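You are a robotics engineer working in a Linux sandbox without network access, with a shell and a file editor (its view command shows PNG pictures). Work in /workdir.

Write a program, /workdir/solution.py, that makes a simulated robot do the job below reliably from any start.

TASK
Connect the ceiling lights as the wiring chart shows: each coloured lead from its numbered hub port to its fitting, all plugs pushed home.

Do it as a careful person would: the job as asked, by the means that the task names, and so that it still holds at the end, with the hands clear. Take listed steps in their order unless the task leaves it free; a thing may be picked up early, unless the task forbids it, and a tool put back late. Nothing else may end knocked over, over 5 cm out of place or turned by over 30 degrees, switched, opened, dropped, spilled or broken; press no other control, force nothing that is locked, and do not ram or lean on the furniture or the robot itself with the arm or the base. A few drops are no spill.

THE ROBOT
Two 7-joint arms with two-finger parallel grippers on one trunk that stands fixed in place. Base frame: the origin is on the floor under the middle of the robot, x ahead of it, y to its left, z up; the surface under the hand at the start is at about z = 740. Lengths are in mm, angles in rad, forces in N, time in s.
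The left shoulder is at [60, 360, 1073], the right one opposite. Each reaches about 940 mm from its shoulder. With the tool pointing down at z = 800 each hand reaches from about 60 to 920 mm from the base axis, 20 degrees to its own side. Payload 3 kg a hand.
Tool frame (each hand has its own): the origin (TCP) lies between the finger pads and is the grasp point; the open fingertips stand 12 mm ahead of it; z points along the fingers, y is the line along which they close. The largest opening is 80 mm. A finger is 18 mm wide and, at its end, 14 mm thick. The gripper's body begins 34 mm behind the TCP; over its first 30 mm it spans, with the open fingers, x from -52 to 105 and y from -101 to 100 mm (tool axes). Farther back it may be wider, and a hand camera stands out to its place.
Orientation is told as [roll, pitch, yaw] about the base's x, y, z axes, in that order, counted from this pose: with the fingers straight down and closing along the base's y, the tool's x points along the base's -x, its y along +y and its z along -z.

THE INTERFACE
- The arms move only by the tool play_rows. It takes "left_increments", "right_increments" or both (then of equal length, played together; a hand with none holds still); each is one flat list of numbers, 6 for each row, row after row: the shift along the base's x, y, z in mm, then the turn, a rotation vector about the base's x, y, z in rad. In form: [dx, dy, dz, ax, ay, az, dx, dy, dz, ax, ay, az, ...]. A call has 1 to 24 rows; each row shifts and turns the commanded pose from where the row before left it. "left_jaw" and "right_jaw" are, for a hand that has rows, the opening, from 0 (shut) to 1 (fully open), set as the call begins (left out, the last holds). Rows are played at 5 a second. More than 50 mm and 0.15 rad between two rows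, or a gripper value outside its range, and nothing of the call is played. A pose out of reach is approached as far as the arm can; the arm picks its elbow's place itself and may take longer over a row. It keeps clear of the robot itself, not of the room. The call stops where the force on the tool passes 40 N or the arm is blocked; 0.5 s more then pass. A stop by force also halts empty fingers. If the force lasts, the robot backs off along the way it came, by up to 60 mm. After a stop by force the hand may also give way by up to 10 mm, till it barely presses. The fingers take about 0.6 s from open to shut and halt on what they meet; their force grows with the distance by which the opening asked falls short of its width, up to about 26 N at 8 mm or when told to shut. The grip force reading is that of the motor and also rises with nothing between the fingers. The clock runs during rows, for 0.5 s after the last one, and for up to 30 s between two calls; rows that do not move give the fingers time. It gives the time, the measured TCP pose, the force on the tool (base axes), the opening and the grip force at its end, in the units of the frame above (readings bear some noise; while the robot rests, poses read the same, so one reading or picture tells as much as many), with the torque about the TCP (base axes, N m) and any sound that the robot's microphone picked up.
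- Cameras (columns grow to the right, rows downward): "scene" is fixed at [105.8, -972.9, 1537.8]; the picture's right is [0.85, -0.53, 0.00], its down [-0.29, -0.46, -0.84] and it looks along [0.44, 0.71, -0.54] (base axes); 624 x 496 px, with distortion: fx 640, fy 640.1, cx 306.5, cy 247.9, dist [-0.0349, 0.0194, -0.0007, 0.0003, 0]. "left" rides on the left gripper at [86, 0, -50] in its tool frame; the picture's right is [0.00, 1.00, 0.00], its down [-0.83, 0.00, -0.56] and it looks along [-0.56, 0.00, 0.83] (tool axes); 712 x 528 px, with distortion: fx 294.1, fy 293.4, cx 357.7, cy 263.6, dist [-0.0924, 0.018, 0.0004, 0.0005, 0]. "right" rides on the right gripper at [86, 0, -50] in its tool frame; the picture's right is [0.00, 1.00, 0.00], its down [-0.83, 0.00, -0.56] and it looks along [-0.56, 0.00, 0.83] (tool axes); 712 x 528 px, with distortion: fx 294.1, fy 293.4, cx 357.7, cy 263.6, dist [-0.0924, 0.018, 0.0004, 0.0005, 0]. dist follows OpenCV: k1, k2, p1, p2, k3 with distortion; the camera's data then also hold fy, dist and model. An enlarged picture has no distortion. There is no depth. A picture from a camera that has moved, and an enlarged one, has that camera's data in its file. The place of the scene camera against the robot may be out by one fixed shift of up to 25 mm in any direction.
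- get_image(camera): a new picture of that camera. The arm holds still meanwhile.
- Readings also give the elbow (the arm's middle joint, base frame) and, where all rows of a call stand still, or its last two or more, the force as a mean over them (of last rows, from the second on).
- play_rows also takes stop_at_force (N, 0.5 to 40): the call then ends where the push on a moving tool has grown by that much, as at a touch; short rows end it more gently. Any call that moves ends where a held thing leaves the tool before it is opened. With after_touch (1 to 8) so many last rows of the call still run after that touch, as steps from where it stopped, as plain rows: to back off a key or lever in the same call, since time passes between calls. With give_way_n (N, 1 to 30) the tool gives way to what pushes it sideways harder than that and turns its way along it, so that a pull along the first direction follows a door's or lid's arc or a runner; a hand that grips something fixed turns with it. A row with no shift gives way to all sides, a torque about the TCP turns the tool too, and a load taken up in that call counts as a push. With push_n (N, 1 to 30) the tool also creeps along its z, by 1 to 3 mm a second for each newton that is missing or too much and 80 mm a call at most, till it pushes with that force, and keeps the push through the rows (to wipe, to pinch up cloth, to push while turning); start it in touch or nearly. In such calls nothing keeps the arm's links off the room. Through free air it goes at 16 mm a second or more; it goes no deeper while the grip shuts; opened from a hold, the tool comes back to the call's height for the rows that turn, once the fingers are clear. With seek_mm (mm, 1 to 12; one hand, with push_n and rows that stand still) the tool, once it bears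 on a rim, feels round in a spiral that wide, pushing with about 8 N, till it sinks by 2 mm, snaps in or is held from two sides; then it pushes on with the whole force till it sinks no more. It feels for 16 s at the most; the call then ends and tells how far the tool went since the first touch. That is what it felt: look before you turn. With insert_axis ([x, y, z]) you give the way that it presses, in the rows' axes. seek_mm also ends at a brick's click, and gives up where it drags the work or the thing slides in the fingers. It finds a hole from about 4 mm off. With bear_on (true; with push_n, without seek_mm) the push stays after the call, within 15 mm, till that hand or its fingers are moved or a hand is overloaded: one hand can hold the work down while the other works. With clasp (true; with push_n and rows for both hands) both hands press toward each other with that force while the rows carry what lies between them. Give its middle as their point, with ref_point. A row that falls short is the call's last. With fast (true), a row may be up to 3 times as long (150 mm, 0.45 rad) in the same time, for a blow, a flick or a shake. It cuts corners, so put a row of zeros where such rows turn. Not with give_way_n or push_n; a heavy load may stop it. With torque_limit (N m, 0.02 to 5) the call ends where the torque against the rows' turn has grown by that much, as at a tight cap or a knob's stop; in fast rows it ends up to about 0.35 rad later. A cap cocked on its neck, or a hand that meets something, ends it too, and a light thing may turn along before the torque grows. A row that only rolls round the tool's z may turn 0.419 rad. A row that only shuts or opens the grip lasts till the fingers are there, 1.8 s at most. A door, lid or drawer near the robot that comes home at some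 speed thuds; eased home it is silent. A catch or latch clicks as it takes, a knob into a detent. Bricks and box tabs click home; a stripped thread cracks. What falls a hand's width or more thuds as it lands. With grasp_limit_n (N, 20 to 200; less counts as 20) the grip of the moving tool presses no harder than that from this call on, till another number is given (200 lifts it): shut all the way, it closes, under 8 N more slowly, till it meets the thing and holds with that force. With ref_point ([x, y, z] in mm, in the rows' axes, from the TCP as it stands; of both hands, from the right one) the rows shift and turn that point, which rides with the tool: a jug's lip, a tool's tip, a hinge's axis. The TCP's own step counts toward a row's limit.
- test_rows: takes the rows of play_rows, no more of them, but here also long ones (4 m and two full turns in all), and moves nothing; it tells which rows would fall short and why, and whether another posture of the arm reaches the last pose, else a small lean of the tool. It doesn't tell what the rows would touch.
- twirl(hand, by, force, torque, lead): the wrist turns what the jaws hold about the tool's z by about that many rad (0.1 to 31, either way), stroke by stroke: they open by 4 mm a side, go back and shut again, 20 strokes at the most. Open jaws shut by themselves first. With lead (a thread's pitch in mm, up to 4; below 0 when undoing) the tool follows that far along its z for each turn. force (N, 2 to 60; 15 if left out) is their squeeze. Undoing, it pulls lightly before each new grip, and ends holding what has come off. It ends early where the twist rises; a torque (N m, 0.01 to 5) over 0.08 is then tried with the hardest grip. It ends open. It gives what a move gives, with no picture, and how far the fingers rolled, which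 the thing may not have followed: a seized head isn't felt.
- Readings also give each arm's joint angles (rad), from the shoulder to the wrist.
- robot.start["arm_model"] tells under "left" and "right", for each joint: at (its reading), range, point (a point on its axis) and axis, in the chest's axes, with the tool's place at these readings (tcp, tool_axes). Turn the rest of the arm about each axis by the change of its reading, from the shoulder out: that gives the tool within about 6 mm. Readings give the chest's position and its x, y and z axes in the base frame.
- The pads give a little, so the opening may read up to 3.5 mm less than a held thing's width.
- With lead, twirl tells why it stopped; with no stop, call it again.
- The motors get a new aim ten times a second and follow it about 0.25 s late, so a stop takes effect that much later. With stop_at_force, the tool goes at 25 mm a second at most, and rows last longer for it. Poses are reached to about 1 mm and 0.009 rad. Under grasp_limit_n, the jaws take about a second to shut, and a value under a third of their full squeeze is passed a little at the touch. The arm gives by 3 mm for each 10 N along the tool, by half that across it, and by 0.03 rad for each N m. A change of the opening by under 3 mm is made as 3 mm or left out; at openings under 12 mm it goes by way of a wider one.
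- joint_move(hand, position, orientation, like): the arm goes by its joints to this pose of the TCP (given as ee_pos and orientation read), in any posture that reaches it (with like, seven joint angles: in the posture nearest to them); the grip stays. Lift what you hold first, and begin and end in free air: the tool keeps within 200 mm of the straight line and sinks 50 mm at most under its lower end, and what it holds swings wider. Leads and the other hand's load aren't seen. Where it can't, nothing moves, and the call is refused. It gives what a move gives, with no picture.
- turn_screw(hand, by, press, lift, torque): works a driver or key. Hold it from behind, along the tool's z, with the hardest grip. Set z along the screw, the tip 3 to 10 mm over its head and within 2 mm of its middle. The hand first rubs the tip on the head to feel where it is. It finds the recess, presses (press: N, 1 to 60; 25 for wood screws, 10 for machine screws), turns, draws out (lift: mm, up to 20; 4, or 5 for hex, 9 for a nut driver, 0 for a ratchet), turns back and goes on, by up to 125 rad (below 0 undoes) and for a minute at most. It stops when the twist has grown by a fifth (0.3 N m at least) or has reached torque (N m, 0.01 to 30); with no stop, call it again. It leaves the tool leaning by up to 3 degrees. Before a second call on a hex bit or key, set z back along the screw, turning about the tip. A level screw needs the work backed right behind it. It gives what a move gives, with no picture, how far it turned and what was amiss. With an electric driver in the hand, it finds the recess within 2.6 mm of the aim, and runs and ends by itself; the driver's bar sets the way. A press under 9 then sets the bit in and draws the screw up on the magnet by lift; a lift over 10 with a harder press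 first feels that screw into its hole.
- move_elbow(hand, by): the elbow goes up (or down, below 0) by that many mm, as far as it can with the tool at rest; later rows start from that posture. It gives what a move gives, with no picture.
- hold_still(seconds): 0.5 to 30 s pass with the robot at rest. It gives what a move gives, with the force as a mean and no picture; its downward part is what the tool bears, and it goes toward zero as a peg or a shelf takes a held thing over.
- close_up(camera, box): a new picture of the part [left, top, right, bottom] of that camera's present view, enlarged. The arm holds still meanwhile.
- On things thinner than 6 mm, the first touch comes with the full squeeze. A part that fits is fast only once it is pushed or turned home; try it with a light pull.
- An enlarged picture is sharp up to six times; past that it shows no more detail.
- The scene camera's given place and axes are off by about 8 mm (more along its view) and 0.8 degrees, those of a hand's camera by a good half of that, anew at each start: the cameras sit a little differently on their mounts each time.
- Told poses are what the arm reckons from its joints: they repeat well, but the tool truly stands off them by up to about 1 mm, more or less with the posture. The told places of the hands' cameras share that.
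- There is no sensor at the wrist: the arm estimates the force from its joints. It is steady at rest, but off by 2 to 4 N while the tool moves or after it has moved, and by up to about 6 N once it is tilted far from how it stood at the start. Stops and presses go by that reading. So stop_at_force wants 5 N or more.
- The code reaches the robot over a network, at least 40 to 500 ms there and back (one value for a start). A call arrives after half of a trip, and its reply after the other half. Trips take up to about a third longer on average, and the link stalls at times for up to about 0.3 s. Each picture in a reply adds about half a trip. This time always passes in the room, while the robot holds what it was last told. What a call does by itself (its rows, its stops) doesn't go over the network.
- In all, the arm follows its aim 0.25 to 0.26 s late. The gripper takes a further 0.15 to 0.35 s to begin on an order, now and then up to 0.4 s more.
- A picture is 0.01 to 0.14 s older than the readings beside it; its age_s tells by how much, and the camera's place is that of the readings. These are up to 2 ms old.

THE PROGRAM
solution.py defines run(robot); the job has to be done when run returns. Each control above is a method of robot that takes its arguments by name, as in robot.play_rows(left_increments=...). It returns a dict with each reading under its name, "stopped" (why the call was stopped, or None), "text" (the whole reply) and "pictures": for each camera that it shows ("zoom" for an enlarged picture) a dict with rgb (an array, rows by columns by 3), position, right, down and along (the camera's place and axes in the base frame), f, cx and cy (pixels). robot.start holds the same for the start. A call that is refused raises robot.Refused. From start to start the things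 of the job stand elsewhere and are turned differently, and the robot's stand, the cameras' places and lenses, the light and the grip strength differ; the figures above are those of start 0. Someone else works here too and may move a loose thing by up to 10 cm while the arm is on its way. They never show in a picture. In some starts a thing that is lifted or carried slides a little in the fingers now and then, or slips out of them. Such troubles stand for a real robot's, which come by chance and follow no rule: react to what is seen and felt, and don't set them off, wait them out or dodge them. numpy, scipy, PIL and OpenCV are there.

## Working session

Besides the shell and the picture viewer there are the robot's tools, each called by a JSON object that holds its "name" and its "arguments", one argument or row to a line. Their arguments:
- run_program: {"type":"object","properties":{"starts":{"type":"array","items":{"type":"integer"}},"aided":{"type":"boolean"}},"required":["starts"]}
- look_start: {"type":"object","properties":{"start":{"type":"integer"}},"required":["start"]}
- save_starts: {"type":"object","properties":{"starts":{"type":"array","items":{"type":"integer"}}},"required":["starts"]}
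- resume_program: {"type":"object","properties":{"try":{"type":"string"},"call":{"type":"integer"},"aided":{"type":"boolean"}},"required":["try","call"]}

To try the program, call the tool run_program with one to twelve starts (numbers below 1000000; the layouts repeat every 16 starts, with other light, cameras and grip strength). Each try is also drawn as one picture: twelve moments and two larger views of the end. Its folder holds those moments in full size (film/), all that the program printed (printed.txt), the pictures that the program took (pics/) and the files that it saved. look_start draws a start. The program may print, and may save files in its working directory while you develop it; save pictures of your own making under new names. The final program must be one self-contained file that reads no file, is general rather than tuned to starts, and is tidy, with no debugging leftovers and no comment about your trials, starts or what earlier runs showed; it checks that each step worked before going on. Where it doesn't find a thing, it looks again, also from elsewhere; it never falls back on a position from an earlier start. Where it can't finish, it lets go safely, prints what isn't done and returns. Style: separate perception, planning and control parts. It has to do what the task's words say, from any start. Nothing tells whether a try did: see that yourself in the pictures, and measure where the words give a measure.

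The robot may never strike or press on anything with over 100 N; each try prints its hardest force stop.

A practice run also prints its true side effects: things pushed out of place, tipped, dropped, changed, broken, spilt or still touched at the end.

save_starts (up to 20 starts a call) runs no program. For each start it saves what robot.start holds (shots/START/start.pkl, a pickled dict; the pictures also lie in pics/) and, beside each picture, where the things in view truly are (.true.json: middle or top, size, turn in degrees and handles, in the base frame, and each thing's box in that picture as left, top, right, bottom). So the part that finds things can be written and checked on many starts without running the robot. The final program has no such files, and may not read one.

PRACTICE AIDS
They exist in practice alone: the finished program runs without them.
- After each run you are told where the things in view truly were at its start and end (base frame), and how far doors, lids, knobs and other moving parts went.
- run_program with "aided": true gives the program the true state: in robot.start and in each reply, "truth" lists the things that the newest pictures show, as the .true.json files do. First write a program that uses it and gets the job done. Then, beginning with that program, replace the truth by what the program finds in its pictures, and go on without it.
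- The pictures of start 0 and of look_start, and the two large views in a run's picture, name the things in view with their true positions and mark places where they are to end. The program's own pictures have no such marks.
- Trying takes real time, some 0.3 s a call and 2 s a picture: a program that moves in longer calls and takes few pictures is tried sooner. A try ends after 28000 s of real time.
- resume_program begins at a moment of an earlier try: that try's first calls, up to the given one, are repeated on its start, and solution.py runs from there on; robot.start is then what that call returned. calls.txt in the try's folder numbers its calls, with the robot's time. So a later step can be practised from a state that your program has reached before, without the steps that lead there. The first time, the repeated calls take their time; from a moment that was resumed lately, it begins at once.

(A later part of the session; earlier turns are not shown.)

```bash
cd /workdir; cat runs/011_start0/lines.txt | head -200; ls runs/011_start0; wc -l dev/src/*.py
```

```text
[35 53s] gather white
[46 75s] carry white to [653. -56. 749.]
[62 110s] gather black
[72 124s] carry black to [ 653. -166.  749.]
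[88 161s] carry white to [653. 164. 749.]
[105 199s] gather blue
[114 212s] carry blue to [653. -56. 749.]
[131 253s] gather red
[140 265s] carry red to [653.  54. 749.]
[157 305s] free white
[167 324s] insert white white downlight
[176 334s]    inhand [-2.7  0.7  0.3] 3.6 0.93 prior err ([1.0, -0.4, 0.3], 0, 90)
[181 342s]    inhand [ 0.2  0.3 -0.9] 1.7 0.96 prior err ([1.4, -0.1, 0.2], 0, 89)
[181 342s]    gap -1.4 Nonesnap
[187 353s] free black
[196 367s] insert black black downlight
[205 378s]    inhand [-0.4 -0.8  2.5] -1.7 0.54 prior err ([0.7, 1.3, 0.0], 1, 90)
[209 387s]    inhand [ 2.7 -0.2  0.4] -1.3 0.66 prior err ([1.6, 0.7, -0.8], 1, 88)
[209 387s]    gap -1.4 Nonesnap
[214 394s] free red
[225 416s] insert red port 2
[234 428s]    inhand [ 0.5  0.5 -0.5] -1.3 0.83 prior err ([-0.7, -0.8, 0.3], 0, 93)
[238 434s]    inhand [ 0.6  0.3 -0.5] -1.4 0.99 prior err ([0.3, -0.4, -0.2], 0, 91)
[238 434s]    gap -0.2 Nonesnap
[243 441s] insert red exit sign
[252 456s]    inhand [0.5 1.3 2.8] -6.5 0.8 prior err ([-0.9, -0.6, 0.9], 0, 90)
[256 463s]    inhand [-1.4  1.2 -0.9] 4.4 0.7 prior err ([-0.4, -0.5, -0.2], 0, 88)
[256 463s]    gap 0.3 Nonesnap
[261 470s] free blue
[271 484s] insert blue port 3
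[281 500s]    inhand [-1.7 -0.7  0.8] -1.0 1.02 prior err ([1.4, -0.6, -0.5], 0, 90)
[285 521s]    inhand [-1.3 -0.6 -0.3] 1.9 0.99 prior err ([1.6, -0.5, 0.8], 0, 87)
[285 521s]    gap 2.6 NoneNone
[287 524s] The blue lead to port 3: the plug did not go home
[293 533s] free blue
[302 545s] insert blue port 3
[311 556s]    inhand [ 1.  -1.5 -0.2] -2.2 0.95 prior err ([1.1, 1.3, -0.1], 1, 90)
[317 565s]    inhand [-2.2 -1.3  0.8] -0.9 0.92 prior err ([2.0, 1.4, 0.4], 1, 89)
[317 565s]    gap -1.8 Nonesnap
[322 571s] free blue
[331 584s] free blue
[340 598s] free blue
[349 610s] free blue
[352 615s] The blue lead to presence sensor: the right arm was stopped in row 4 (right hand): the force on the tool passed its limit at 40 N (the readings are from after the stop); the commanded pose is now the measured one
[357 622s] free blue
[360 627s] The blue lead to presence sensor: the right arm was stopped in row 4 (right hand): the force on the tool passed its limit at 40 N (the readings are from after the stop); the commanded pose is now the measured one
[365 634s] free blue
[368 639s] The blue lead to presence sensor: the right arm was stopped in row 4 (right hand): the force on the tool passed its limit at 40 N (the readings are from after the stop); the commanded pose is now the measured one
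[371 642s]    !! blue [738. -43. 749.] ([0.3, -4.0, 0.0], -6, 90)
[371 642s] free blue
[376 649s] The blue lead to presence sensor: the right arm cannot get there
[380 652s]    !! blue [739. -42. 749.] ([0.7, -2.8, 0.0], -9, 90)
[380 652s] free blue
[385 658s] The blue lead to presence sensor: the right arm cannot get there
[390 668s]    !! blue [725. -38. 749.] ([-13.0, 0.6, 0.0], 4, 90)
[390 668s] insert white port 1
[399 679s]    inhand [-2.2  1.2  0.2] 3.3 0.92 prior err ([0.2, -0.5, 0.1], 0, 90)
[405 688s]    inhand [ 0.9  0.9 -0.2] 3.8 0.92 prior err ([0.2, -0.5, 0.4], 0, 89)
[405 688s]    gap -0.2 Nonesnap
[411 699s] insert black port 4
[414 702s] The black lead to port 4: the plug is no longer where it was
[417 705s] insert black port 4
[420 708s] The black lead to port 4: the plug is no longer where it was
[423 711s] insert black port 4
[426 714s] The black lead to port 4: the plug is no longer where it was
[429 717s] insert black port 4
[432 720s] The black lead to port 4: the plug is no longer where it was
[435 723s] insert black port 4
[438 726s] The black lead to port 4: the plug is no longer where it was
[441 730s] insert black port 4
[444 733s] The black lead to port 4: the plug is no longer where it was
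[447 736s] insert black port 4
[450 739s] The black lead to port 4: the plug is no longer where it was
[453 742s] insert black port 4
[456 745s] The black lead to port 4: the plug is no longer where it was
calls.txt
film
film.png
lines.txt
log.pkl
pics
printed.txt
solution.py
   31 dev/src/00_head.py
  103 dev/src/10_geometry.py
   53 dev/src/20_calib.py
  164 dev/src/30_row.py
  171 dev/src/40_plugs.py
  323 dev/src/50_plan.py
   85 dev/src/60_control.py
  271 dev/src/70_job.py
 1201 total
```

```bash
cd /workdir; cat dev/src/00_head.py dev/src/10_geometry.py dev/src/50_plan.py
```

```text
"""Connect the ceiling lights as the wiring chart shows.

Lengths are in mm and angles in rad, in the robot's base frame.  A heading is
the direction of a plug's nose, counted from the base's x axis.
"""
import heapq
import itertools
from dataclasses import dataclass, field

import cv2
import numpy as np
from PIL import Image, ImageDraw, ImageFont
from scipy.optimize import least_squares, linear_sum_assignment
from scipy.spatial.distance import cdist
from scipy.spatial.transform import Rotation

HANDS = ("left", "right")
SIDE = {"left": 1, "right": -1}
UP = np.array([0.0, 0.0, 1.0])

# The parts.  A plug's frame: origin in the middle of its length, x along its nose, z up.
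PLUG_WIDTH, PLUG_HEIGHT = 28.0, 18.0
PLUG_REAR, PLUG_SHOULDER, PLUG_TIP = -26.5, 13.5, 26.5
SOCKET_WIDTH, SOCKET_HEIGHT, SOCKET_LEVEL = 22.5, 10.5, 30.0
NOMINAL_TABLE = 740.0


class Trouble(Exception):
    """A step did not work."""


# ======================================================================
# Geometry
# ======================================================================

TOOL_DOWN = np.diag([-1.0, 1.0, -1.0])


def turned(axes, angles):
    return Rotation.from_euler(axes, angles).as_matrix()


def wrapped(angle):
    return (angle + np.pi) % (2 * np.pi) - np.pi


def along(heading):
    return np.array([np.cos(heading), np.sin(heading), 0.0])


def across(heading):
    return along(heading + np.pi / 2)


def grid(*axes):
    return np.stack(np.meshgrid(*axes, indexing="ij"), -1).astype(float)


@dataclass(eq=False)
class Pose:
    """A frame: its origin and its axes, as columns."""
    origin: np.ndarray
    axes: np.ndarray

    def __matmul__(self, other):
        return Pose(self.place(other.origin), self.axes @ other.axes)

    def place(self, points):
        return np.asarray(points) @ self.axes.T + self.origin

    def inverse(self):
        return Pose(-self.origin @ self.axes, self.axes.T)

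    def shifted(self, by):
        return Pose(self.origin + by, self.axes)

    @property
    def heading(self):
        return np.arctan2(self.axes[1, 0], self.axes[0, 0])


def level_pose(origin, heading):
    return Pose(np.array(origin, float), turned("z", heading))


def tool_pose(origin, yaw=0.0, tilt=0.0):
    """The tool pointing down, its camera looking along yaw, its fingers tilted that way."""
    return Pose(np.array(origin, float), turned("yz", [-tilt, yaw]) @ TOOL_DOWN)


class View:
    """A picture with its camera, corrected by the mount's error (turn and shift, camera axes)."""

    def __init__(self, picture, mount=np.zeros(6)):
        self.picture = picture
        self.rgb = np.ascontiguousarray(picture["rgb"])
        told = Rotation.from_matrix(np.array([picture["right"], picture["down"], picture["along"]]).T)
        self.origin = np.array(picture["position"], float) + told.apply(mount[3:])
        self.axes = (told * Rotation.from_rotvec(mount[:3])).as_matrix()
        self.focal = np.array([picture["f"], picture.get("fy", picture["f"])], float)
        self.centre = np.array([picture["cx"], picture["cy"]], float)
        self.lens = np.array(picture.get("dist", np.zeros(5)), float)

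    def project(self, points):
        """Pixels of the points; those behind the camera or far aside land outside the picture."""
        local = (np.asarray(points, float) - self.origin) @ self.axes
        depth = np.maximum(local[..., 2], 1e-3)
        x, y = np.clip(local[..., 0] / depth, -2.2, 2.2), np.clip(local[..., 1] / depth, -2.2, 2.2)
        k1, k2, p1, p2, k3 = self.lens
        r = x * x + y * y
        radial = 1 + r * (k1 + r * (k2 + r * k3))
        bent = [x * radial + 2 * p1 * x * y + p2 * (r + 2 * x * x),
                y * radial + p1 * (r + 2 * y * y) + 2 * p2 * x * y]
        return np.stack(bent, -1) * self.focal + self.centre

    def local_rays(self, pixels):
        matrix = np.array([[self.focal[0], 0, self.centre[0]], [0, self.focal[1], self.centre[1]], [0, 0, 1]])
        flat = cv2.undistortPointsIter(np.asarray(pixels, float).reshape(-1, 1, 2), matrix, self.lens,
                                       None, None, (3, 30, 1e-6)).reshape(-1, 2)
        rays = np.c_[flat, np.ones(len(flat))]
        return rays / np.linalg.norm(rays, axis=1, keepdims=True)

    def sample(self, image, points):
        """The image's values at a sheet of points, NaN outside the picture."""
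        pixels = self.project(points).astype(np.float32)
        return cv2.remap(image, pixels[..., 0], pixels[..., 1], cv2.INTER_LINEAR, borderValue=(np.nan,) * 4)

    def unhidden(self):
        """Mask of the pixels that the open gripper does not cover."""
        rows, columns = np.indices(self.rgb.shape[:2])
        x, y = (columns - self.centre[0]) / self.focal[0], (rows - self.centre[1]) / self.focal[1]
        return (y < 0.24) | ((abs(x) < 0.26) & (y < 0.68))


# ======================================================================
# Planning
# ======================================================================
# A spot is a pose of the tool, given as x, y, z, yaw and tilt (see tool_pose); its yaw is not wrapped.

SHOULDER, REACH, WRIST_RANGE = np.array([60.0, 360.0]), 790.0, (-3.95, 2.2)
CABLE_LENGTH = 420.0
LANE_DEPTH, LANE_PITCH = 122.0, 110.0  # from the sockets to the plugs laid out, and from one lead to the next
PLUG_TILT = 0.3  # keeps the gripper's body off the fittings while a plug goes in
SINGLE_OPENING, PAIR_OPENING = 40.0, 80.0


@dataclass(eq=False)
class Lead:
    colour: str
    sockets: dict  # name -> pose, the hub's port first
    loose: list = field(default_factory=list)  # poses of the plugs that lie on the table, as last seen
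    seated: set = field(default_factory=set)  # names of the sockets that hold a plug of it

    @property
    def span(self):
        port, fitting = self.sockets.values()
        return np.linalg.norm(port.origin - fitting.origin)

    def ends(self):
        return self.loose + [home_pose(self.sockets[name]) for name in self.seated]


def home_pose(socket, gap=0.0):
    """The pose of a plug whose shoulder is that far from the socket."""
    return socket @ level_pose((-PLUG_SHOULDER - gap, 0, 0), 0)


def spot_pose(spot):
    return tool_pose(spot[:3], *spot[3:])


def raised(spot, by):
    return spot + (0, 0, by, 0, 0)


def middle(plugs):
    """One level pose for plugs that lie side by side."""
    nose = sum(plug.axes[:, 0] for plug in plugs)
    return level_pose(np.mean([plug.origin for plug in plugs], axis=0), np.arctan2(nose[1], nose[0]))


def side_by_side(lane, apart):
    return [lane @ level_pose((0, side * apart / 2, 0), 0) for side in (-1, 1)]


def outline(plugs):
    """Points, seen from above, along the middle of two plugs and the likely course of their cable."""
    share = np.linspace(0, 1, 40)[:, None]
    weights = np.hstack([(1 - share) ** 3, 3 * share * (1 - share) ** 2, 3 * share ** 2 * (1 - share), share ** 3])
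    for reach in range(40, 400, 10):
        first, second = (plug.place([(PLUG_REAR, 0, 0), (PLUG_REAR - reach, 0, 0)]) for plug in plugs)
        cable = weights @ np.vstack([first, second[::-1]])
        if np.linalg.norm(np.diff(cable, axis=0), axis=1).sum() > CABLE_LENGTH:
            break
    bodies = [plug.place(grid((-20, -7, 7, 22), (-11, 11), (0,)).reshape(-1, 3)) for plug in plugs]
    return np.vstack(bodies + [cable])[:, :2]


def block(x, y, z, step=10):
    return grid(*(np.linspace(a, b, 1 + int(np.ceil(abs(b - a) / step))) for a, b in (x, y, z))).reshape(-1, 3)


GRIPPER_BODY = np.vstack([block((-22, 22), (-101, 101), (-34, -34), 15), block((-30, 30), (-101, 101), (-46, -46), 15),
                          block((-30, 30), (-101, 101), (-70, -100), 30), block((-52, -28), (-21, 21), (-46, -86), 14),
                          block((30, 77), (-15, 15), (-55, -55), 15), block((77, 111), (-14, 14), (-48, -82), 17)])
FINGER = np.vstack([block((-9, 9), (0, 14), (-6, 12)), block((-10, 10), (6, 20), (-16, -16)),
                    block((-10, 10), (12, 26), (-28, -28))])
PLUG_POINTS = np.vstack([block(*BODY.T, step=14), block(*NOSE.T, step=14), block(*BOOT.T, step=14)])


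def gripper_points(spot, opening):
    finger = FINGER + (0, opening / 2, 0)
    return spot_pose(spot).place(np.vstack([GRIPPER_BODY, finger, finger * (1, -1, 1)]))


def plug_boxes(plugs):
    return [(plug, box) for plug in plugs for box in (BODY, NOSE, BOOT)]


def distances(points, boxes):
    """From each point to the nearest of the (pose, corners) boxes; negative inside."""
    nearest = np.full(len(points), 100.0)
    for pose, (low, high) in boxes:
        local = (points - pose.origin) @ pose.axes
        out = np.maximum(low - local, local - high)
        nearest = np.minimum(nearest, np.linalg.norm(np.maximum(out, 0), axis=1) + np.minimum(out.max(1), 0))
    return nearest


def clearance(points, boxes):
    centre = points.mean(0)
    reach = np.linalg.norm(points - centre, axis=1).max() + 30
    near = [(pose, box) for pose, box in boxes
            if np.linalg.norm(pose.place(box.mean(0)) - centre) < reach + np.linalg.norm(box[1] - box[0]) / 2]
    return distances(points, near).min()


def strain(hand, spot):
    """0 for an easy spot, more toward the end of the arm's reach or its wrist's range, infinite beyond."""
    out = spot[:2] - SHOULDER * (1, SIDE[hand])
    twist = SIDE[hand] * (spot[3] - np.arctan2(out[1], out[0]))
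    spare_reach = REACH + 150 * min(spot[4], 0) + 30 * np.clip(spot[4], 0, 0.3) - np.linalg.norm(out)
    spare_twist = min(twist - WRIST_RANGE[0], WRIST_RANGE[1] - twist)
    if spare_reach < 0 or spare_twist < 0:
        return np.inf
    return max(0, 1 - spare_reach / 60) + max(0, 1 - spare_twist / 0.5)


@dataclass(eq=False)
class Move:
    """What one hand is to do: take hold at start, and end there, having gone over at that height."""
    hand: str
    start: np.ndarray
    end: np.ndarray
    lift: float = 0.0


class Bench:
    """What is known of the work, and the choices that follow from it."""

    def __init__(self, table, sockets, board, wiring):
        self.table = table
        self.leads = [Lead(colour, {f"port {port}": sockets[port], fitting: sockets[fitting]})
                      for colour, (port, fitting) in wiring.items()]
        self.row = middle([sockets[port] for port in PORTS]).shifted(-SOCKET_LEVEL * UP)
        self.fixtures = [(board, np.array([(-12, -240, -150), (150, 240, 200)]))]
        for name, socket in sockets.items():
            shapes = [(0, 28, 64)] if name in PORTS else [(-2, 44, 90), (40, 54, 105)]
            self.fixtures += [(socket, np.array([(front, -wide, -SOCKET_LEVEL), (90, wide, high - SOCKET_LEVEL)]))
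                              for front, wide, high in shapes]

    def obstacles(self, moving=()):
        return self.fixtures + plug_boxes(plug for lead in self.leads for plug in lead.ends()
                                          if not any(plug is other for other in moving))

    def may_lie(self, points):
        """Where a loose plug may be looked for."""
        seated = [home_pose(lead.sockets[name]) for lead in self.leads for name in lead.seated]
        return distances(points, self.fixtures + plug_boxes(seated)) > 10

    def has_room(self, plug, moving, margin):
        return (plug.origin[0] > self.table.front + 40
                and clearance(plug.place(PLUG_POINTS), self.obstacles(moving)) >= margin)

    # ---- Lanes: each lead is laid out, noses toward the sockets, in front of its port

    def lane(self, offset):
        return self.row @ level_pose((-LANE_DEPTH, offset, PLUG_HEIGHT / 2), 0)

    def own_offset(self, lead):
        ports = sorted(self.leads, key=lambda other: next(iter(other.sockets.values())).origin[1])
        return (ports.index(lead) - (len(ports) - 1) / 2) * LANE_PITCH

    def is_laid_out(self, lead):
        if lead.seated:
            return True
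        lane = self.lane(self.own_offset(lead)).inverse()
        return all((abs((lane @ plug).origin[:2]) < 50).all() and abs((lane @ plug).heading) < 0.6
                   for plug in lead.loose)

    def next_carry(self):
        """The first (lead, lane) of the shortest series of carries that lays all leads out."""
        offsets = np.arange(-8, 9) * LANE_PITCH / 2
        lanes = [self.lane(offset) for offset in offsets]
        rooms = [outline(side_by_side(lane, 70)) for lane in lanes]
        goals = [int(abs(offsets - self.own_offset(lead)).argmin()) for lead in self.leads]
        done = [self.is_laid_out(lead) for lead in self.leads]
        blocked = [{k for k, room in enumerate(rooms) if cdist(room, outline(lead.ends())).min() < 12}
                   for lead in self.leads]

        def place(index, lane):
            return middle(self.leads[index].ends()).origin if lane is None else lanes[lane].origin

        def hands(origin):
            spot = np.array([min(origin[0], lanes[0].origin[0]) - 7, origin[1], 0, 0, 0])
            return {hand for hand in HANDS if strain(hand, spot) < np.inf}

        def left_to_do(state):
            return sum(lane != goal and not (lane is None and ready) for lane, goal, ready in zip(state, goals, done))

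        reached = {(index, lane): (place(index, lane), hands(place(index, lane)))
                   for index in range(len(self.leads)) for lane in [None, *range(len(lanes))]}
        ticket = itertools.count()
        queue, visited = [(0, 0, 0, (None,) * len(self.leads), None)], set()
        while queue:
            _, _, cost, state, first = heapq.heappop(queue)
            if not left_to_do(state):
                return first
            if state in visited:
                continue
            visited.add(state)
            for index, lane in itertools.product(range(len(state)), range(len(lanes))):
                (here, near), (there, far) = reached[index, state[index]], reached[index, lane]
                taken = any(lane in blocked[other] if at is None else abs(at - lane) < 2
                            for other, at in enumerate(state) if other != index)
                if near & far and not taken and not self.leads[index].seated and lane != state[index]:
                    after = state[:index] + (lane,) + state[index + 1:]
                    spent = cost + 1 + np.linalg.norm(there - here) / 2000
                    heapq.heappush(queue, (spent + 1.2 * left_to_do(after), next(ticket), spent, after,
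                                           first or (self.leads[index], lanes[lane])))
        raise Trouble("there is no room to lay the leads out")

    # ---- Moves

    def holds(self, pose, back, floor, tilts, turns):
        """Spots for the open fingers astride that pose, so far behind its origin, their tips so high."""
        for tilt, turn in itertools.product(tilts, turns):
            height = self.table.level + floor + 12 * np.cos(tilt) + 9 * abs(np.sin(tilt))
            yield np.array([*pose.place((-back, 0, 0))[:2], height, pose.heading + turn, tilt])

    def carries(self, plugs, pose, goal, margin):
        """Ways to take the plugs, whose middle is at that pose, and set them down at the goal, best first."""
        obstacles, options = self.obstacles(plugs), []
        opening = PAIR_OPENING if len(plugs) == 2 else SINGLE_OPENING
        for start in self.holds(pose, 7, 6.5, (0, 0.25, -0.25), np.pi * np.arange(-2, 3)):
            hands = [hand for hand in HANDS if strain(hand, start) < np.inf]
            if not hands or clearance(gripper_points(start, opening), obstacles) < margin:
                continue
            for turn in wrapped(goal.heading - pose.heading) + 2 * np.pi * np.arange(-1, 2):
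                end = np.array([*goal.place((-7, 0, 0))[:2], start[2], start[3] + turn, start[4]])
                if abs(turn) > 4.3 or clearance(gripper_points(end, opening - 12), self.fixtures) < margin:
                    continue
                inward = max(0, -np.cos(pose.heading + np.linspace(0, turn, 20) - self.row.heading).min()) ** 2
                options += [(strain(hand, start) + strain(hand, end) + abs(turn) / 4 + 2 * abs(start[4]) + 2 * inward,
                             Move(hand, start, end, 135 + 65 * (inward > 0.2))) for hand in hands]
        return best_first(options)

    def insertions(self, plug, socket, margin, shift=0.0):
        """Ways to take the plug, were it shifted by that much, and push it into the socket, best first."""
        options = []
        for start in self.holds(plug.shifted(shift), 14, 4.5, [PLUG_TILT], 2 * np.pi * np.arange(-1, 2)):
            end = held_at(start, plug.shifted(shift), home_pose(socket))
            if clearance(gripper_points(start, SINGLE_OPENING), self.obstacles([plug])) >= margin:
                lift = min(150, 30 + 0.45 * abs(end[1] - start[1]))
                options += [(strain(hand, start) + strain(hand, end) + abs(end[3] - start[3]), Move(hand, start, end, lift))
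                            for hand in HANDS]
        return best_first(options)

    def slides(self, plug, shift):
        """Ways to press the shut fingertips on the plug and slide it by that much, best first."""
        obstacles, options = self.obstacles([plug]), []
        others = [pose for pose, box in obstacles if box is BODY]
        touch = plug.place((BODY[:, 0].mean(), 0, PLUG_HEIGHT / 2))
        for yaw, tilt, aside in itertools.product(np.pi / 6 * np.arange(-4, 5), (0, 0.3, 0.5), (0, -6, 6)):
            tip = tool_pose((0, 0, 0), yaw, tilt).place((9 * (tilt > 0), 0, 12))
            start = np.array([*(touch + aside * plug.axes[:, 1] - tip), yaw, tilt])
            end = start + (*shift[:2], 0, 0, 0)
            points = np.vstack([gripper_points(start, 0), gripper_points(end, 0)])
            if clearance(points, self.fixtures) >= 6:
                crowding = max(0, 7 - clearance(points, plug_boxes(others)))
                options += [(strain(hand, start) + strain(hand, end) + crowding + 4 * tilt + abs(yaw) / 4 + abs(aside) / 20,
                             Move(hand, start, end)) for hand in HANDS]
        return best_first(options)

    def can_slide(self, plug, shift):
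        """Whether the plug gets there without running into anything that it is not touching already."""
        now = min(clearance(plug.place(PLUG_POINTS), self.obstacles([plug])), 1) - 1.5
        return all(self.has_room(plug.shifted(share * shift), [plug], now) for share in np.linspace(0.2, 1, 5))

    def freeing_slide(self, plug, usable):
        """The shortest slide after which the plug is usable."""
        for length, direction in itertools.product(range(12, 160, 10), np.pi / 8 * np.arange(16)):
            shift = length * along(plug.heading + direction)
            if self.has_room(plug.shifted(shift), [plug], 5) and usable(shift) and self.can_slide(plug, shift):
                moves = self.slides(plug, shift)
                if moves:
                    return moves
        raise Trouble("there is no room to free a plug")

    def gathering_slide(self, lead, goal):
        """The next slide toward having both plugs side by side where the fingers can take them together."""
        pair = middle(lead.loose)
        plugs = sorted(lead.loose, key=lambda plug: (pair.inverse() @ plug).origin[1])
        apart = PLUG_WIDTH + 3
        centres = [plug.origin + side * apart / 2 * pair.axes[:, 1] for plug, side in zip(plugs, (1, -1))]
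        centres += list(pair.origin + grid(np.arange(-140, 81, 10), np.arange(-100, 101, 20), [0]).reshape(-1, 3))
        options = []
        for centre in centres:
            pose = Pose(centre, pair.axes)
            shifts = [place.origin - plug.origin for place, plug in zip(side_by_side(pose, apart), plugs)]
            options.append((sum(40 + np.linalg.norm(shift) for shift in shifts if np.linalg.norm(shift) > 3),
                            (pose, shifts)))
        for pose, shifts in best_first(options):
            if (all(self.has_room(place, plugs, 4) for place in side_by_side(pose, apart))
                    and self.carries(plugs, pose, goal, 11)):
                for plug, shift in sorted(zip(plugs, shifts), key=lambda item: np.linalg.norm(item[1])):
                    moves = np.linalg.norm(shift) > 3 and self.can_slide(plug, shift) and self.slides(plug, shift)
                    if moves:
                        return moves
        raise Trouble(f"there is no room to gather the {lead.colour} plugs")


def best_first(options):
    return [option for cost, option in sorted(options, key=lambda item: item[0]) if cost < np.inf]


def held_at(spot, plug, goal):
    """The spot at which a plug, that has this pose at this spot, has the level goal pose."""
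    grip = spot_pose(spot).inverse() @ plug
    pose = goal @ grip.inverse()
    return spot_of(pose, goal.heading)


def spot_of(pose, yaw):
    """The tool's pose as the spot whose yaw is nearest to that one."""
    yaw = yaw + wrapped(np.arctan2(-pose.axes[0, 1], pose.axes[1, 1]) - yaw)
    return np.array([*pose.origin, yaw, np.arctan2(pose.axes[:, 2] @ along(yaw), -pose.axes[2, 2])])


def are_gathered(plugs):
    pair = middle(plugs).inverse()
    corners = np.array([(pair @ plug).place(block(*BODY.T, step=50)) for plug in plugs])
    first, second = ((pair @ plug) for plug in plugs)
    return (np.ptp(corners[..., 1]) < 71 and abs(first.origin[0] - second.origin[0]) < 12
            and abs(first.heading - second.heading) < 0.45)
```

```bash
cd /workdir; cat dev/src/60_control.py dev/src/70_job.py; cat dev/harness.py
```

```text
# ======================================================================
# Control: one arm
# ======================================================================

class Arm:
    def __init__(self, robot, hand):
        self.robot, self.hand = robot, hand
        self.mount = np.zeros(6)
        self.spot = np.zeros(5)
        self.note(robot.start)

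    def note(self, reply):
        self.reply = reply
        self.pose = Pose(np.array(reply[f"{self.hand}_ee_pos"], float),
                         turned("xyz", reply[f"{self.hand}_orientation"]) @ TOOL_DOWN)
        self.spot = spot_of(self.pose, self.spot[3])
        self.opening = reply[f"{self.hand}_opening"]

    def rows_through(self, spots, step, turn):
        """Rows, of that length and turn at most, from where the tool is through the spots."""
        path = [self.spot]
        for spot in spots:
            change = spot - path[-1]
            count = max(1, int(np.ceil(max(np.linalg.norm(change[:3]) / step, np.linalg.norm(change[3:]) / turn))))
            path += list(np.linspace(path[-1], spot, count + 1)[1:])
        poses = [self.pose] + [spot_pose(spot) for spot in path[1:]]
        return [np.r_[b.origin - a.origin, Rotation.from_matrix(b.axes @ a.axes.T).as_rotvec()]
                for a, b in zip(poses, poses[1:])]

    def play(self, rows, opening=None, **options):
        """Play the rows; returns why they were stopped, or None."""
        if opening is not None:
            options[f"{self.hand}_jaw"] = opening / 80
        for first in range(0, len(rows), 20):
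            options[f"{self.hand}_increments"] = [float(value) for value in np.ravel(rows[first:first + 20])]
            self.note(self.robot.play_rows(**options))
            if self.reply["stopped"]:
                return self.reply["stopped"]
        return None

    def go(self, *spots, step=45.0, turn=0.13, opening=None, within=3.0):
        """Move through free air, and make sure of having arrived."""
        for _ in range(3):
            stopped = self.play(self.rows_through(spots, step, turn), opening)
            if stopped:
                raise Trouble(f"the {self.hand} arm was {stopped}")
            miss = abs(self.spot - spots[-1])
            if miss[:3].max() < within and miss[3:].max() < 0.02:
                return
            spots, opening = spots[-1:], None
        if miss[:3].max() > 3 or miss[3:].max() > 0.04:
            raise Trouble(f"the {self.hand} arm cannot get there")

    def feel(self, spot, force, step=4.0):
        """Move slowly toward the spot; returns whether something was touched on the way."""
        return bool(self.play(self.rows_through([spot], step, 0.05), stop_at_force=force))

    def set_jaws(self, opening):
        self.play(np.zeros((1 if opening == 0 else 4, 6)), opening)

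    def route(self, spot, height):
        """Spots that lead to this one over everything lower than that height."""
        here, there = (raised(end, max(0, height - end[2])) for end in (self.spot, spot))
        return [here, there, spot]

    def can_pass(self, spots):
        rows = self.rows_through(spots, 400.0, 1.0)
        reply = self.robot.test_rows(**{f"{self.hand}_increments": [float(value) for value in np.ravel(rows)]})
        return not reply.get(f"{self.hand} hand would fall short")

    def picture(self):
        return self.robot.get_image(camera=self.hand)["pictures"][self.hand]

    def view(self):
        return View(self.picture(), self.mount)

    def close_view(self, points):
        """An enlarged view of the points."""
        view = self.view()
        pixels, size = view.project(points), np.array(view.rgb.shape[1::-1])
        box = np.clip([pixels.min(0), pixels.max(0)], 0, size - 1).round().ravel()
        reply = self.robot.close_up(camera=self.hand, box=[int(value) for value in box])
        return View(reply["pictures"]["zoom"], self.mount)


# ======================================================================
# Control: the job
# ======================================================================

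# Spots of the left hand, z over the table; the right hand's are their mirror images.
PARKED = np.array([450, 520, 310, 0, 0])
SURVEY = np.array([(660, 440, 260, 0, -0.15), (660, 120, 260, 0, -0.15), (680, -20, 180, 0.7, 0.3),
                   (680, 30, 170, 0, 0.3), (680, 260, 170, 0, 0.3), (690, 330, 180, -0.7, 0.3),
                   (740, 40, 320, 0, 0.55)])
TRAVEL_HEIGHT, HOVER_HEIGHT = 140.0, 75.0


def mirrored(spot, hand, level):
    return raised(spot * (1, SIDE[hand], 1, SIDE[hand], 1), level)


class Job:
    def __init__(self, robot):
        self.robot = robot
        self.arms = {hand: Arm(robot, hand) for hand in HANDS}
        self.active = None
        self.level = NOMINAL_TABLE
        self.bench = None

    # ---- Getting about

    def travel(self, arm, spot, opening=80.0):
        up, *rest = arm.route(spot, self.level + TRAVEL_HEIGHT)
        if up[2] > arm.spot[2] + 5:
            arm.go(up)
        arm.go(*rest, opening=opening)

    def use(self, hand):
        """That arm, once the other is out of its way."""
        if hand != self.active:
            for other in set(HANDS) - {hand}:
                self.travel(self.arms[other], mirrored(PARKED, other, self.level))
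            self.active = hand
        return self.arms[hand]

    def feasible(self, moves):
        """The first of the moves that its arm can make."""
        for move in moves[:12]:
            arm = self.use(move.hand)
            way = [move.start, raised(move.start, move.lift), raised(move.end, move.lift), move.end]
            if arm.can_pass(arm.route(move.start, self.level + TRAVEL_HEIGHT)[:2] + way):
                return move
        raise Trouble("neither arm can make the move")

    def let_go(self):
        """After a mishap: set down whatever is held, open the fingers and rise."""
        arm = self.arms[self.active]
        if 15 < arm.opening < 62 and arm.reply[f"{arm.hand}_gripper_force"] > 8:
            self.set_down(arm, arm.spot)
        arm.play(arm.rows_through([raised(arm.spot, max(0, self.level + TRAVEL_HEIGHT - arm.spot[2]))], 20.0, 0.1))

    def persist(self, what, step, tries):
        """Repeat the step until it tells that its aim is met; returns whether it was."""
        for _ in range(tries):
            try:
                if step():
                    return True
            except (Trouble, self.robot.Refused) as trouble:
                print(f"{what}: {trouble}")
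                self.let_go()
        return False

    # ---- Looking

    def survey(self, shift):
        """Calibrate the cameras, and find the table, the sockets and what the chart asks for."""
        views, points = [], []
        for hand in HANDS:
            arm, pictures = self.use(hand), []
            for spot in SURVEY:
                self.travel(arm, mirrored(spot + shift, hand, NOMINAL_TABLE))
                pictures.append(arm.picture())
            arm.mount, features = calibrate(pictures)
            views += [View(picture, arm.mount) for picture in pictures[:-1]]
            points.append(features)
        points = np.vstack(points)
        self.level = table_level(points)
        sockets = name_sockets(views, find_sockets(views, self.level))
        face = np.mean([socket.origin[0] for socket in sockets.values()])
        board = find_chart(points, face, self.level)
        arm = self.use("left" if board.origin[1] > 40 else "right")
        self.travel(arm, np.array([face - 40, board.origin[1], self.level + 320, 0, 0.55]) + shift)
        wiring = read_chart(arm.close_view(face_sheet(board, 240, -150, 170, 40).reshape(-1, 3)), board)
        self.bench = Bench(find_table(views[:2] + views[6:8], self.level, face), sockets, board, wiring)
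        for view in views[:2] + views[6:8]:
            self.take_in(Look(view, self.bench.table, view.origin + (100, 0, view.origin[2] * 0 + self.level - view.origin[2])), 260)
        return True

    def take_in(self, look, radius):
        """Note the leads whose loose plugs can all be seen near the look's aim; returns these leads."""
        seen = []
        for lead in self.bench.leads:
            wanted = 2 - len(lead.seated)
            found = look.plugs(lead.colour, radius, self.bench.may_lie)[:wanted] if wanted else []
            if sum(score > SURE for _, score in found) == wanted:
                lead.loose = [pose for pose, _ in found]
                seen.append(lead)
        return seen

    def look_at(self, aim, yaw=0.0):
        """A look down on that place, with the arm in use if that reaches."""
        aim = np.array([*aim[:2], self.level])
        spot = np.array([*(aim - 20 * along(yaw) + 155 * UP), yaw, -0.1])
        hand = min(HANDS, key=lambda hand: strain(hand, spot) + 2 * (hand != self.active))
        while strain(hand, spot) == np.inf:
            spot[:2] += 0.03 * (SHOULDER * (1, SIDE[hand]) - spot[:2])
        arm = self.use(hand)
        self.travel(arm, spot)
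        return Look(arm.view(), self.bench.table, aim)

    def find(self, lead):
        """Look where the lead was last seen, then all along the table, from several sides."""
        aims = [(self.bench.row.origin[0] - 110, y, yaw) for yaw in (0, 0.5) for y in (0, 220, 440, -220, -440)]
        if lead.loose:
            x, y, _ = middle(lead.loose).origin
            aims = [(x, y, 0), (x, y, 0.7), (x, y, -0.7)] + sorted(aims, key=lambda aim: (aim[2], abs(aim[1] - y)))
        for aim in aims:
            if lead in self.take_in(self.look_at(aim, aim[2]), 190):
                return
        raise Trouble(f"the {lead.colour} lead cannot be found")

    # ---- Handling plugs

    def slide(self, moves):
        """Press the shut fingertips on a plug and slide it over the table."""
        move = self.feasible(moves)
        arm = self.arms[move.hand]
        self.travel(arm, raised(move.start, HOVER_HEIGHT), opening=0.0)
        arm.go(raised(move.start, 12), step=20.0, within=1.5)
        if not arm.feel(raised(move.start, -5), force=6, step=1.5):
            raise Trouble("the plug was not under the fingertips")
        rows = arm.rows_through([arm.spot + move.end - move.start], 7.0, 0.1)
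        arm.play([np.zeros(6)] * 2 + rows, push_n=6)
        arm.go(raised(arm.spot, 30), step=15.0)

    def pick(self, lead, plugs, move):
        """Take hold of one plug or two, after a last look from just above; returns the pose of their middle."""
        arm = self.arms[move.hand]
        self.travel(arm, raised(move.start, HOVER_HEIGHT))
        look = Look(arm.view(), self.bench.table, middle(plugs).origin)
        fits = [look.refit(lead.colour, plug) for plug in plugs]
        pose = middle([plug for plug, _ in fits])
        if min(score for _, score in fits) < SURE - 0.08 or np.linalg.norm(pose.origin - middle(plugs).origin) > 7:
            raise Trouble("the plug is no longer where it was")
        start = spot_of(pose @ middle(plugs).inverse() @ spot_pose(move.start), move.start[3])
        arm.go(raised(start, 26), step=15.0, opening=PAIR_OPENING if len(plugs) == 2 else SINGLE_OPENING, within=1.0)
        if arm.feel(start, force=9) and arm.spot[2] > start[2] + 3:
            raise Trouble("the fingers met something on the way down")
        arm.set_jaws(0)
        self.check_hold(arm, len(plugs))
        return pose

    def check_hold(self, arm, count):
        if abs(arm.opening - count * (PLUG_WIDTH - 0.5)) > 3:
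            raise Trouble(f"the fingers hold {arm.opening:.0f} mm, not {count} plug(s)")

    def set_down(self, arm, spot):
        floor = np.array([*spot[:2], self.level + 17, *spot[3:]])
        arm.play(arm.rows_through([raised(floor, min(30, arm.spot[2] - floor[2]))], 20.0, 0.1))
        arm.feel(floor, force=7)
        arm.set_jaws(min(80, arm.opening + 12))

    def carry(self, lead, plugs, moves):
        """Lift the plugs, with their cable, over everything else and set them down."""
        move = self.feasible(moves)
        arm = self.arms[move.hand]
        self.pick(lead, plugs, move)
        shift = spot_pose(move.end) @ spot_pose(move.start).inverse()
        arm.go(raised(arm.spot, move.lift), step=25.0)
        arm.go(raised(move.end, move.lift), step=25.0, turn=0.1)
        lead.loose = [shift @ plug if plug in plugs else plug for plug in lead.loose]
        self.check_hold(arm, len(plugs))
        self.set_down(arm, move.end)

    def insert(self, lead, plug, name, moves):
        """Take the plug to the socket of that name and push it home."""
        move, socket = self.feasible(moves), lead.sockets[name]
        arm = self.arms[move.hand]
        grip = arm.pose.inverse()
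        pose = self.pick(lead, [plug], move)
        grip = arm.pose.inverse() @ pose

        def spot_for(gap):
            return spot_of(home_pose(socket, gap) @ grip.inverse(), socket.heading)

        before = spot_for(45)
        arm.go(raised(arm.spot, move.lift), step=15.0)
        arm.go(np.r_[before[:2], max(before[2], arm.spot[2]), before[3:]], before, step=20.0, turn=0.08)
        lead.loose = [home_pose(socket, 45) if other is plug else other for other in lead.loose]
        self.check_hold(arm, 1)
        grip = self.grip_of(arm, lead, grip)
        arm.go(spot_for(19), step=10.0, within=0.6)
        arm.feel(spot_for(-2), force=6, step=2.0)
        heard = str(arm.reply.get("heard"))
        arm.play(np.zeros((10, 6)), push_n=20, seek_mm=5, insert_axis=[float(v) for v in socket.axes[:, 0]])
        heard += str(arm.reply.get("heard"))
        gap = -(home_pose(socket).inverse() @ arm.pose @ self.grip_of(arm, lead, grip)).origin[0]
        print(f"   gap {gap:.1f} {heard}")
        if "snap" not in heard or gap > 4:
            arm.go(spot_for(70), step=10.0)
            raise Trouble("the plug did not go home")
        arm.set_jaws(PLUG_WIDTH + 8)
        lead.seated.add(name)
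        lead.loose = [other for other in lead.loose if np.linalg.norm(other.origin - home_pose(socket, 45).origin) > 1]
        arm.go(arm.spot + (-5, 0, 45, 0, 0), step=12.0)

    def grip_of(self, arm, lead, grip):
        """The pose of the held plug in the tool's frame, as the camera sees it."""
        look = Look(arm.view(), self.bench.table, arm.pose.origin)
        pose, score = look.fit(lead.colour, arm.pose @ grip, (2.5, 0.5, 1.5, 0, 0.05, 0), rounds=12)
        return grip

    # ---- The steps of the job

    def lay_out_step(self):
        bench = self.bench
        for lead in bench.leads:
            if len(lead.ends()) < 2:
                self.find(lead)
        if all(bench.is_laid_out(lead) for lead in bench.leads):
            return True
        lead, _ = bench.next_carry()
        self.find(lead)
        chosen, lane = bench.next_carry() or (None, None)
        if chosen is lead:
            moves = are_gathered(lead.loose) and bench.carries(lead.loose, middle(lead.loose), lane, 5)
            if moves:
                print(f"carry {lead.colour} to {lane.origin.round()}")
                self.carry(lead, lead.loose, moves)
            else:
                print(f"gather {lead.colour}")
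                self.slide(bench.gathering_slide(lead, lane))
        return False

    def plug_in_step(self, lead, name):
        bench, socket = self.bench, lead.sockets[name]
        self.find(lead)
        side = np.sign(socket.origin[1] - np.mean([other.origin[1] for other in lead.sockets.values()]))
        plug = max(lead.loose, key=lambda plug: side * plug.origin @ middle(lead.loose).axes[:, 1])
        moves = bench.insertions(plug, socket, 3)
        if moves:
            print(f"insert {lead.colour} {name}")
            self.insert(lead, plug, name, moves)
            return True
        print(f"free {lead.colour}")
        self.slide(bench.freeing_slide(plug, lambda shift: bench.insertions(plug, socket, 6, shift)))
        return False

    def work(self):
        shifts = iter([(0, 0, 0, 0, 0), (-25, 30, 15, 0.15, 0), (-10, -30, 30, -0.15, 0)])
        if not self.persist("Survey", lambda: self.survey(np.array(next(shifts))), 3):
            return
        self.persist("Laying the leads out", self.lay_out_step, 45)
        leads = sorted(self.bench.leads, key=lambda lead: lead.span)
        short, long = leads[:2], leads[2:]
        order = [(lead, 1) for lead in short] + [(lead, end) for lead in long for end in (0, 1)] + [(lead, 0) for lead in short]
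        for lead, end in order:
            name = list(lead.sockets)[end]
            self.persist(f"The {lead.colour} lead to {name}", lambda: self.plug_in_step(lead, name), 8)


def run(robot):
    job = Job(robot)
    job.work()
    for hand in HANDS:
        job.use(hand)


# ---------------- development harness ----------------
import pickle, time, traceback
LOG=[]
class Spy:
    def __init__(s,r): s.r=r; s.start=r.start; s.Refused=r.Refused; s.n=0; s.truth=None; s.t=0; s.job=None
    def __getattr__(s,k):
        f=getattr(s.r,k)
        def g(**a):
            s.n+=1; out=f(**a); s.t=out.get('time',s.t)
            if out.get('truth') is not None and k in('get_image',): s.truth=out['truth']
            rec=dict(n=s.n,call=k,t=s.t,stopped=out.get('stopped'),heard=out.get('heard'),args={q:v for q,v in a.items() if 'increments' not in q})
            h=s.job.active
            if h and h+'_ee_pos' in out: rec.update({q:out[h+'_'+q] for q in('ee_pos','orientation','force','opening','gripper_force')})
            if k=='get_image':
                A=s.job.arms[a['camera']]; rec.update(truth=out.get('truth'),mount=A.mount,pose=(A.pose.origin,A.pose.axes),hand=a['camera'])
            if k=='test_rows': rec['short']=[v for q,v in out.items() if 'fall short' in q]
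            LOG.append(rec); return out
        return g
def true_plugs(colour):
    return [(np.array(t['centre']),np.radians(t['yaw']+90),t['tilt']) for t in (SPY.truth or []) if t['name']==colour+' plug']
def perr(colour,p):
    T=true_plugs(colour)
    if not T: return None
    c,h,tilt=min(T,key=lambda t:np.linalg.norm(t[0]-p.origin))
    return (p.origin-c).round(1).tolist(),round(np.degrees(wrapped(p.heading-h))),tilt
_print=print; LINES=[]
def print(*a):
    LINES.append(f'[{SPY.n} {SPY.t:.0f}s] '+' '.join(str(x) for x in a))
_take=Job.take_in
def take_in(self,look,radius):
    seen=_take(self,look,radius)
    LOG.append(dict(n=SPY.n,call='take_in',aim=look.aim,seen={l.colour:[(p.origin,p.heading) for p in l.loose] for l in seen}))
    for l in seen:
        for p in l.loose:
            e=perr(l.colour,p)
            if e and (np.abs(e[0]).max()>3.5 or abs(e[1])>5 or abs(e[2]-90)>4): print('   !!',l.colour,p.origin.round(),e)
    return seen
Job.take_in=take_in
_fit=Look.fit
def fit(self,colour,pose,spread,rounds=7):
    p,s=_fit(self,colour,pose,spread,rounds)
    if rounds>7:
        LOG.append(dict(n=SPY.n,call='inhand',colour=colour,prior=(pose.origin,pose.axes),fit=(p.origin,p.axes),score=s))
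        d=pose.inverse()@p
        print('   inhand',d.origin.round(1),round(np.degrees(Rotation.from_matrix(d.axes).as_rotvec()[1]),1),round(float(s),2),'prior err',perr(colour,pose))
    return p,s
Look.fit=fit
_run=run; _init=Job.__init__
def init(self,robot):
    robot.job=self; _init(self,robot)
Job.__init__=init
def run(robot):
    global SPY
    SPY=Spy(robot); t=time.process_time()
    try: _run(SPY)
    except Exception: print(traceback.format_exc())
    b=SPY.job.bench
    info=b and dict(table=vars(b.table),sockets={k:(p.origin,p.heading) for l in b.leads for k,p in l.sockets.items()},board=(b.fixtures[0][0].origin,b.fixtures[0][0].axes))
    pickle.dump(dict(log=LOG,info=info),open('log.pkl','wb')); open('lines.txt','w').write('\n'.join(LINES)+'\n')
    _print('cpu',round(time.process_time()-t),'seated',b and sum(len(l.seated) for l in b.leads),'troubles',sum(': ' in l for l in LINES))
```

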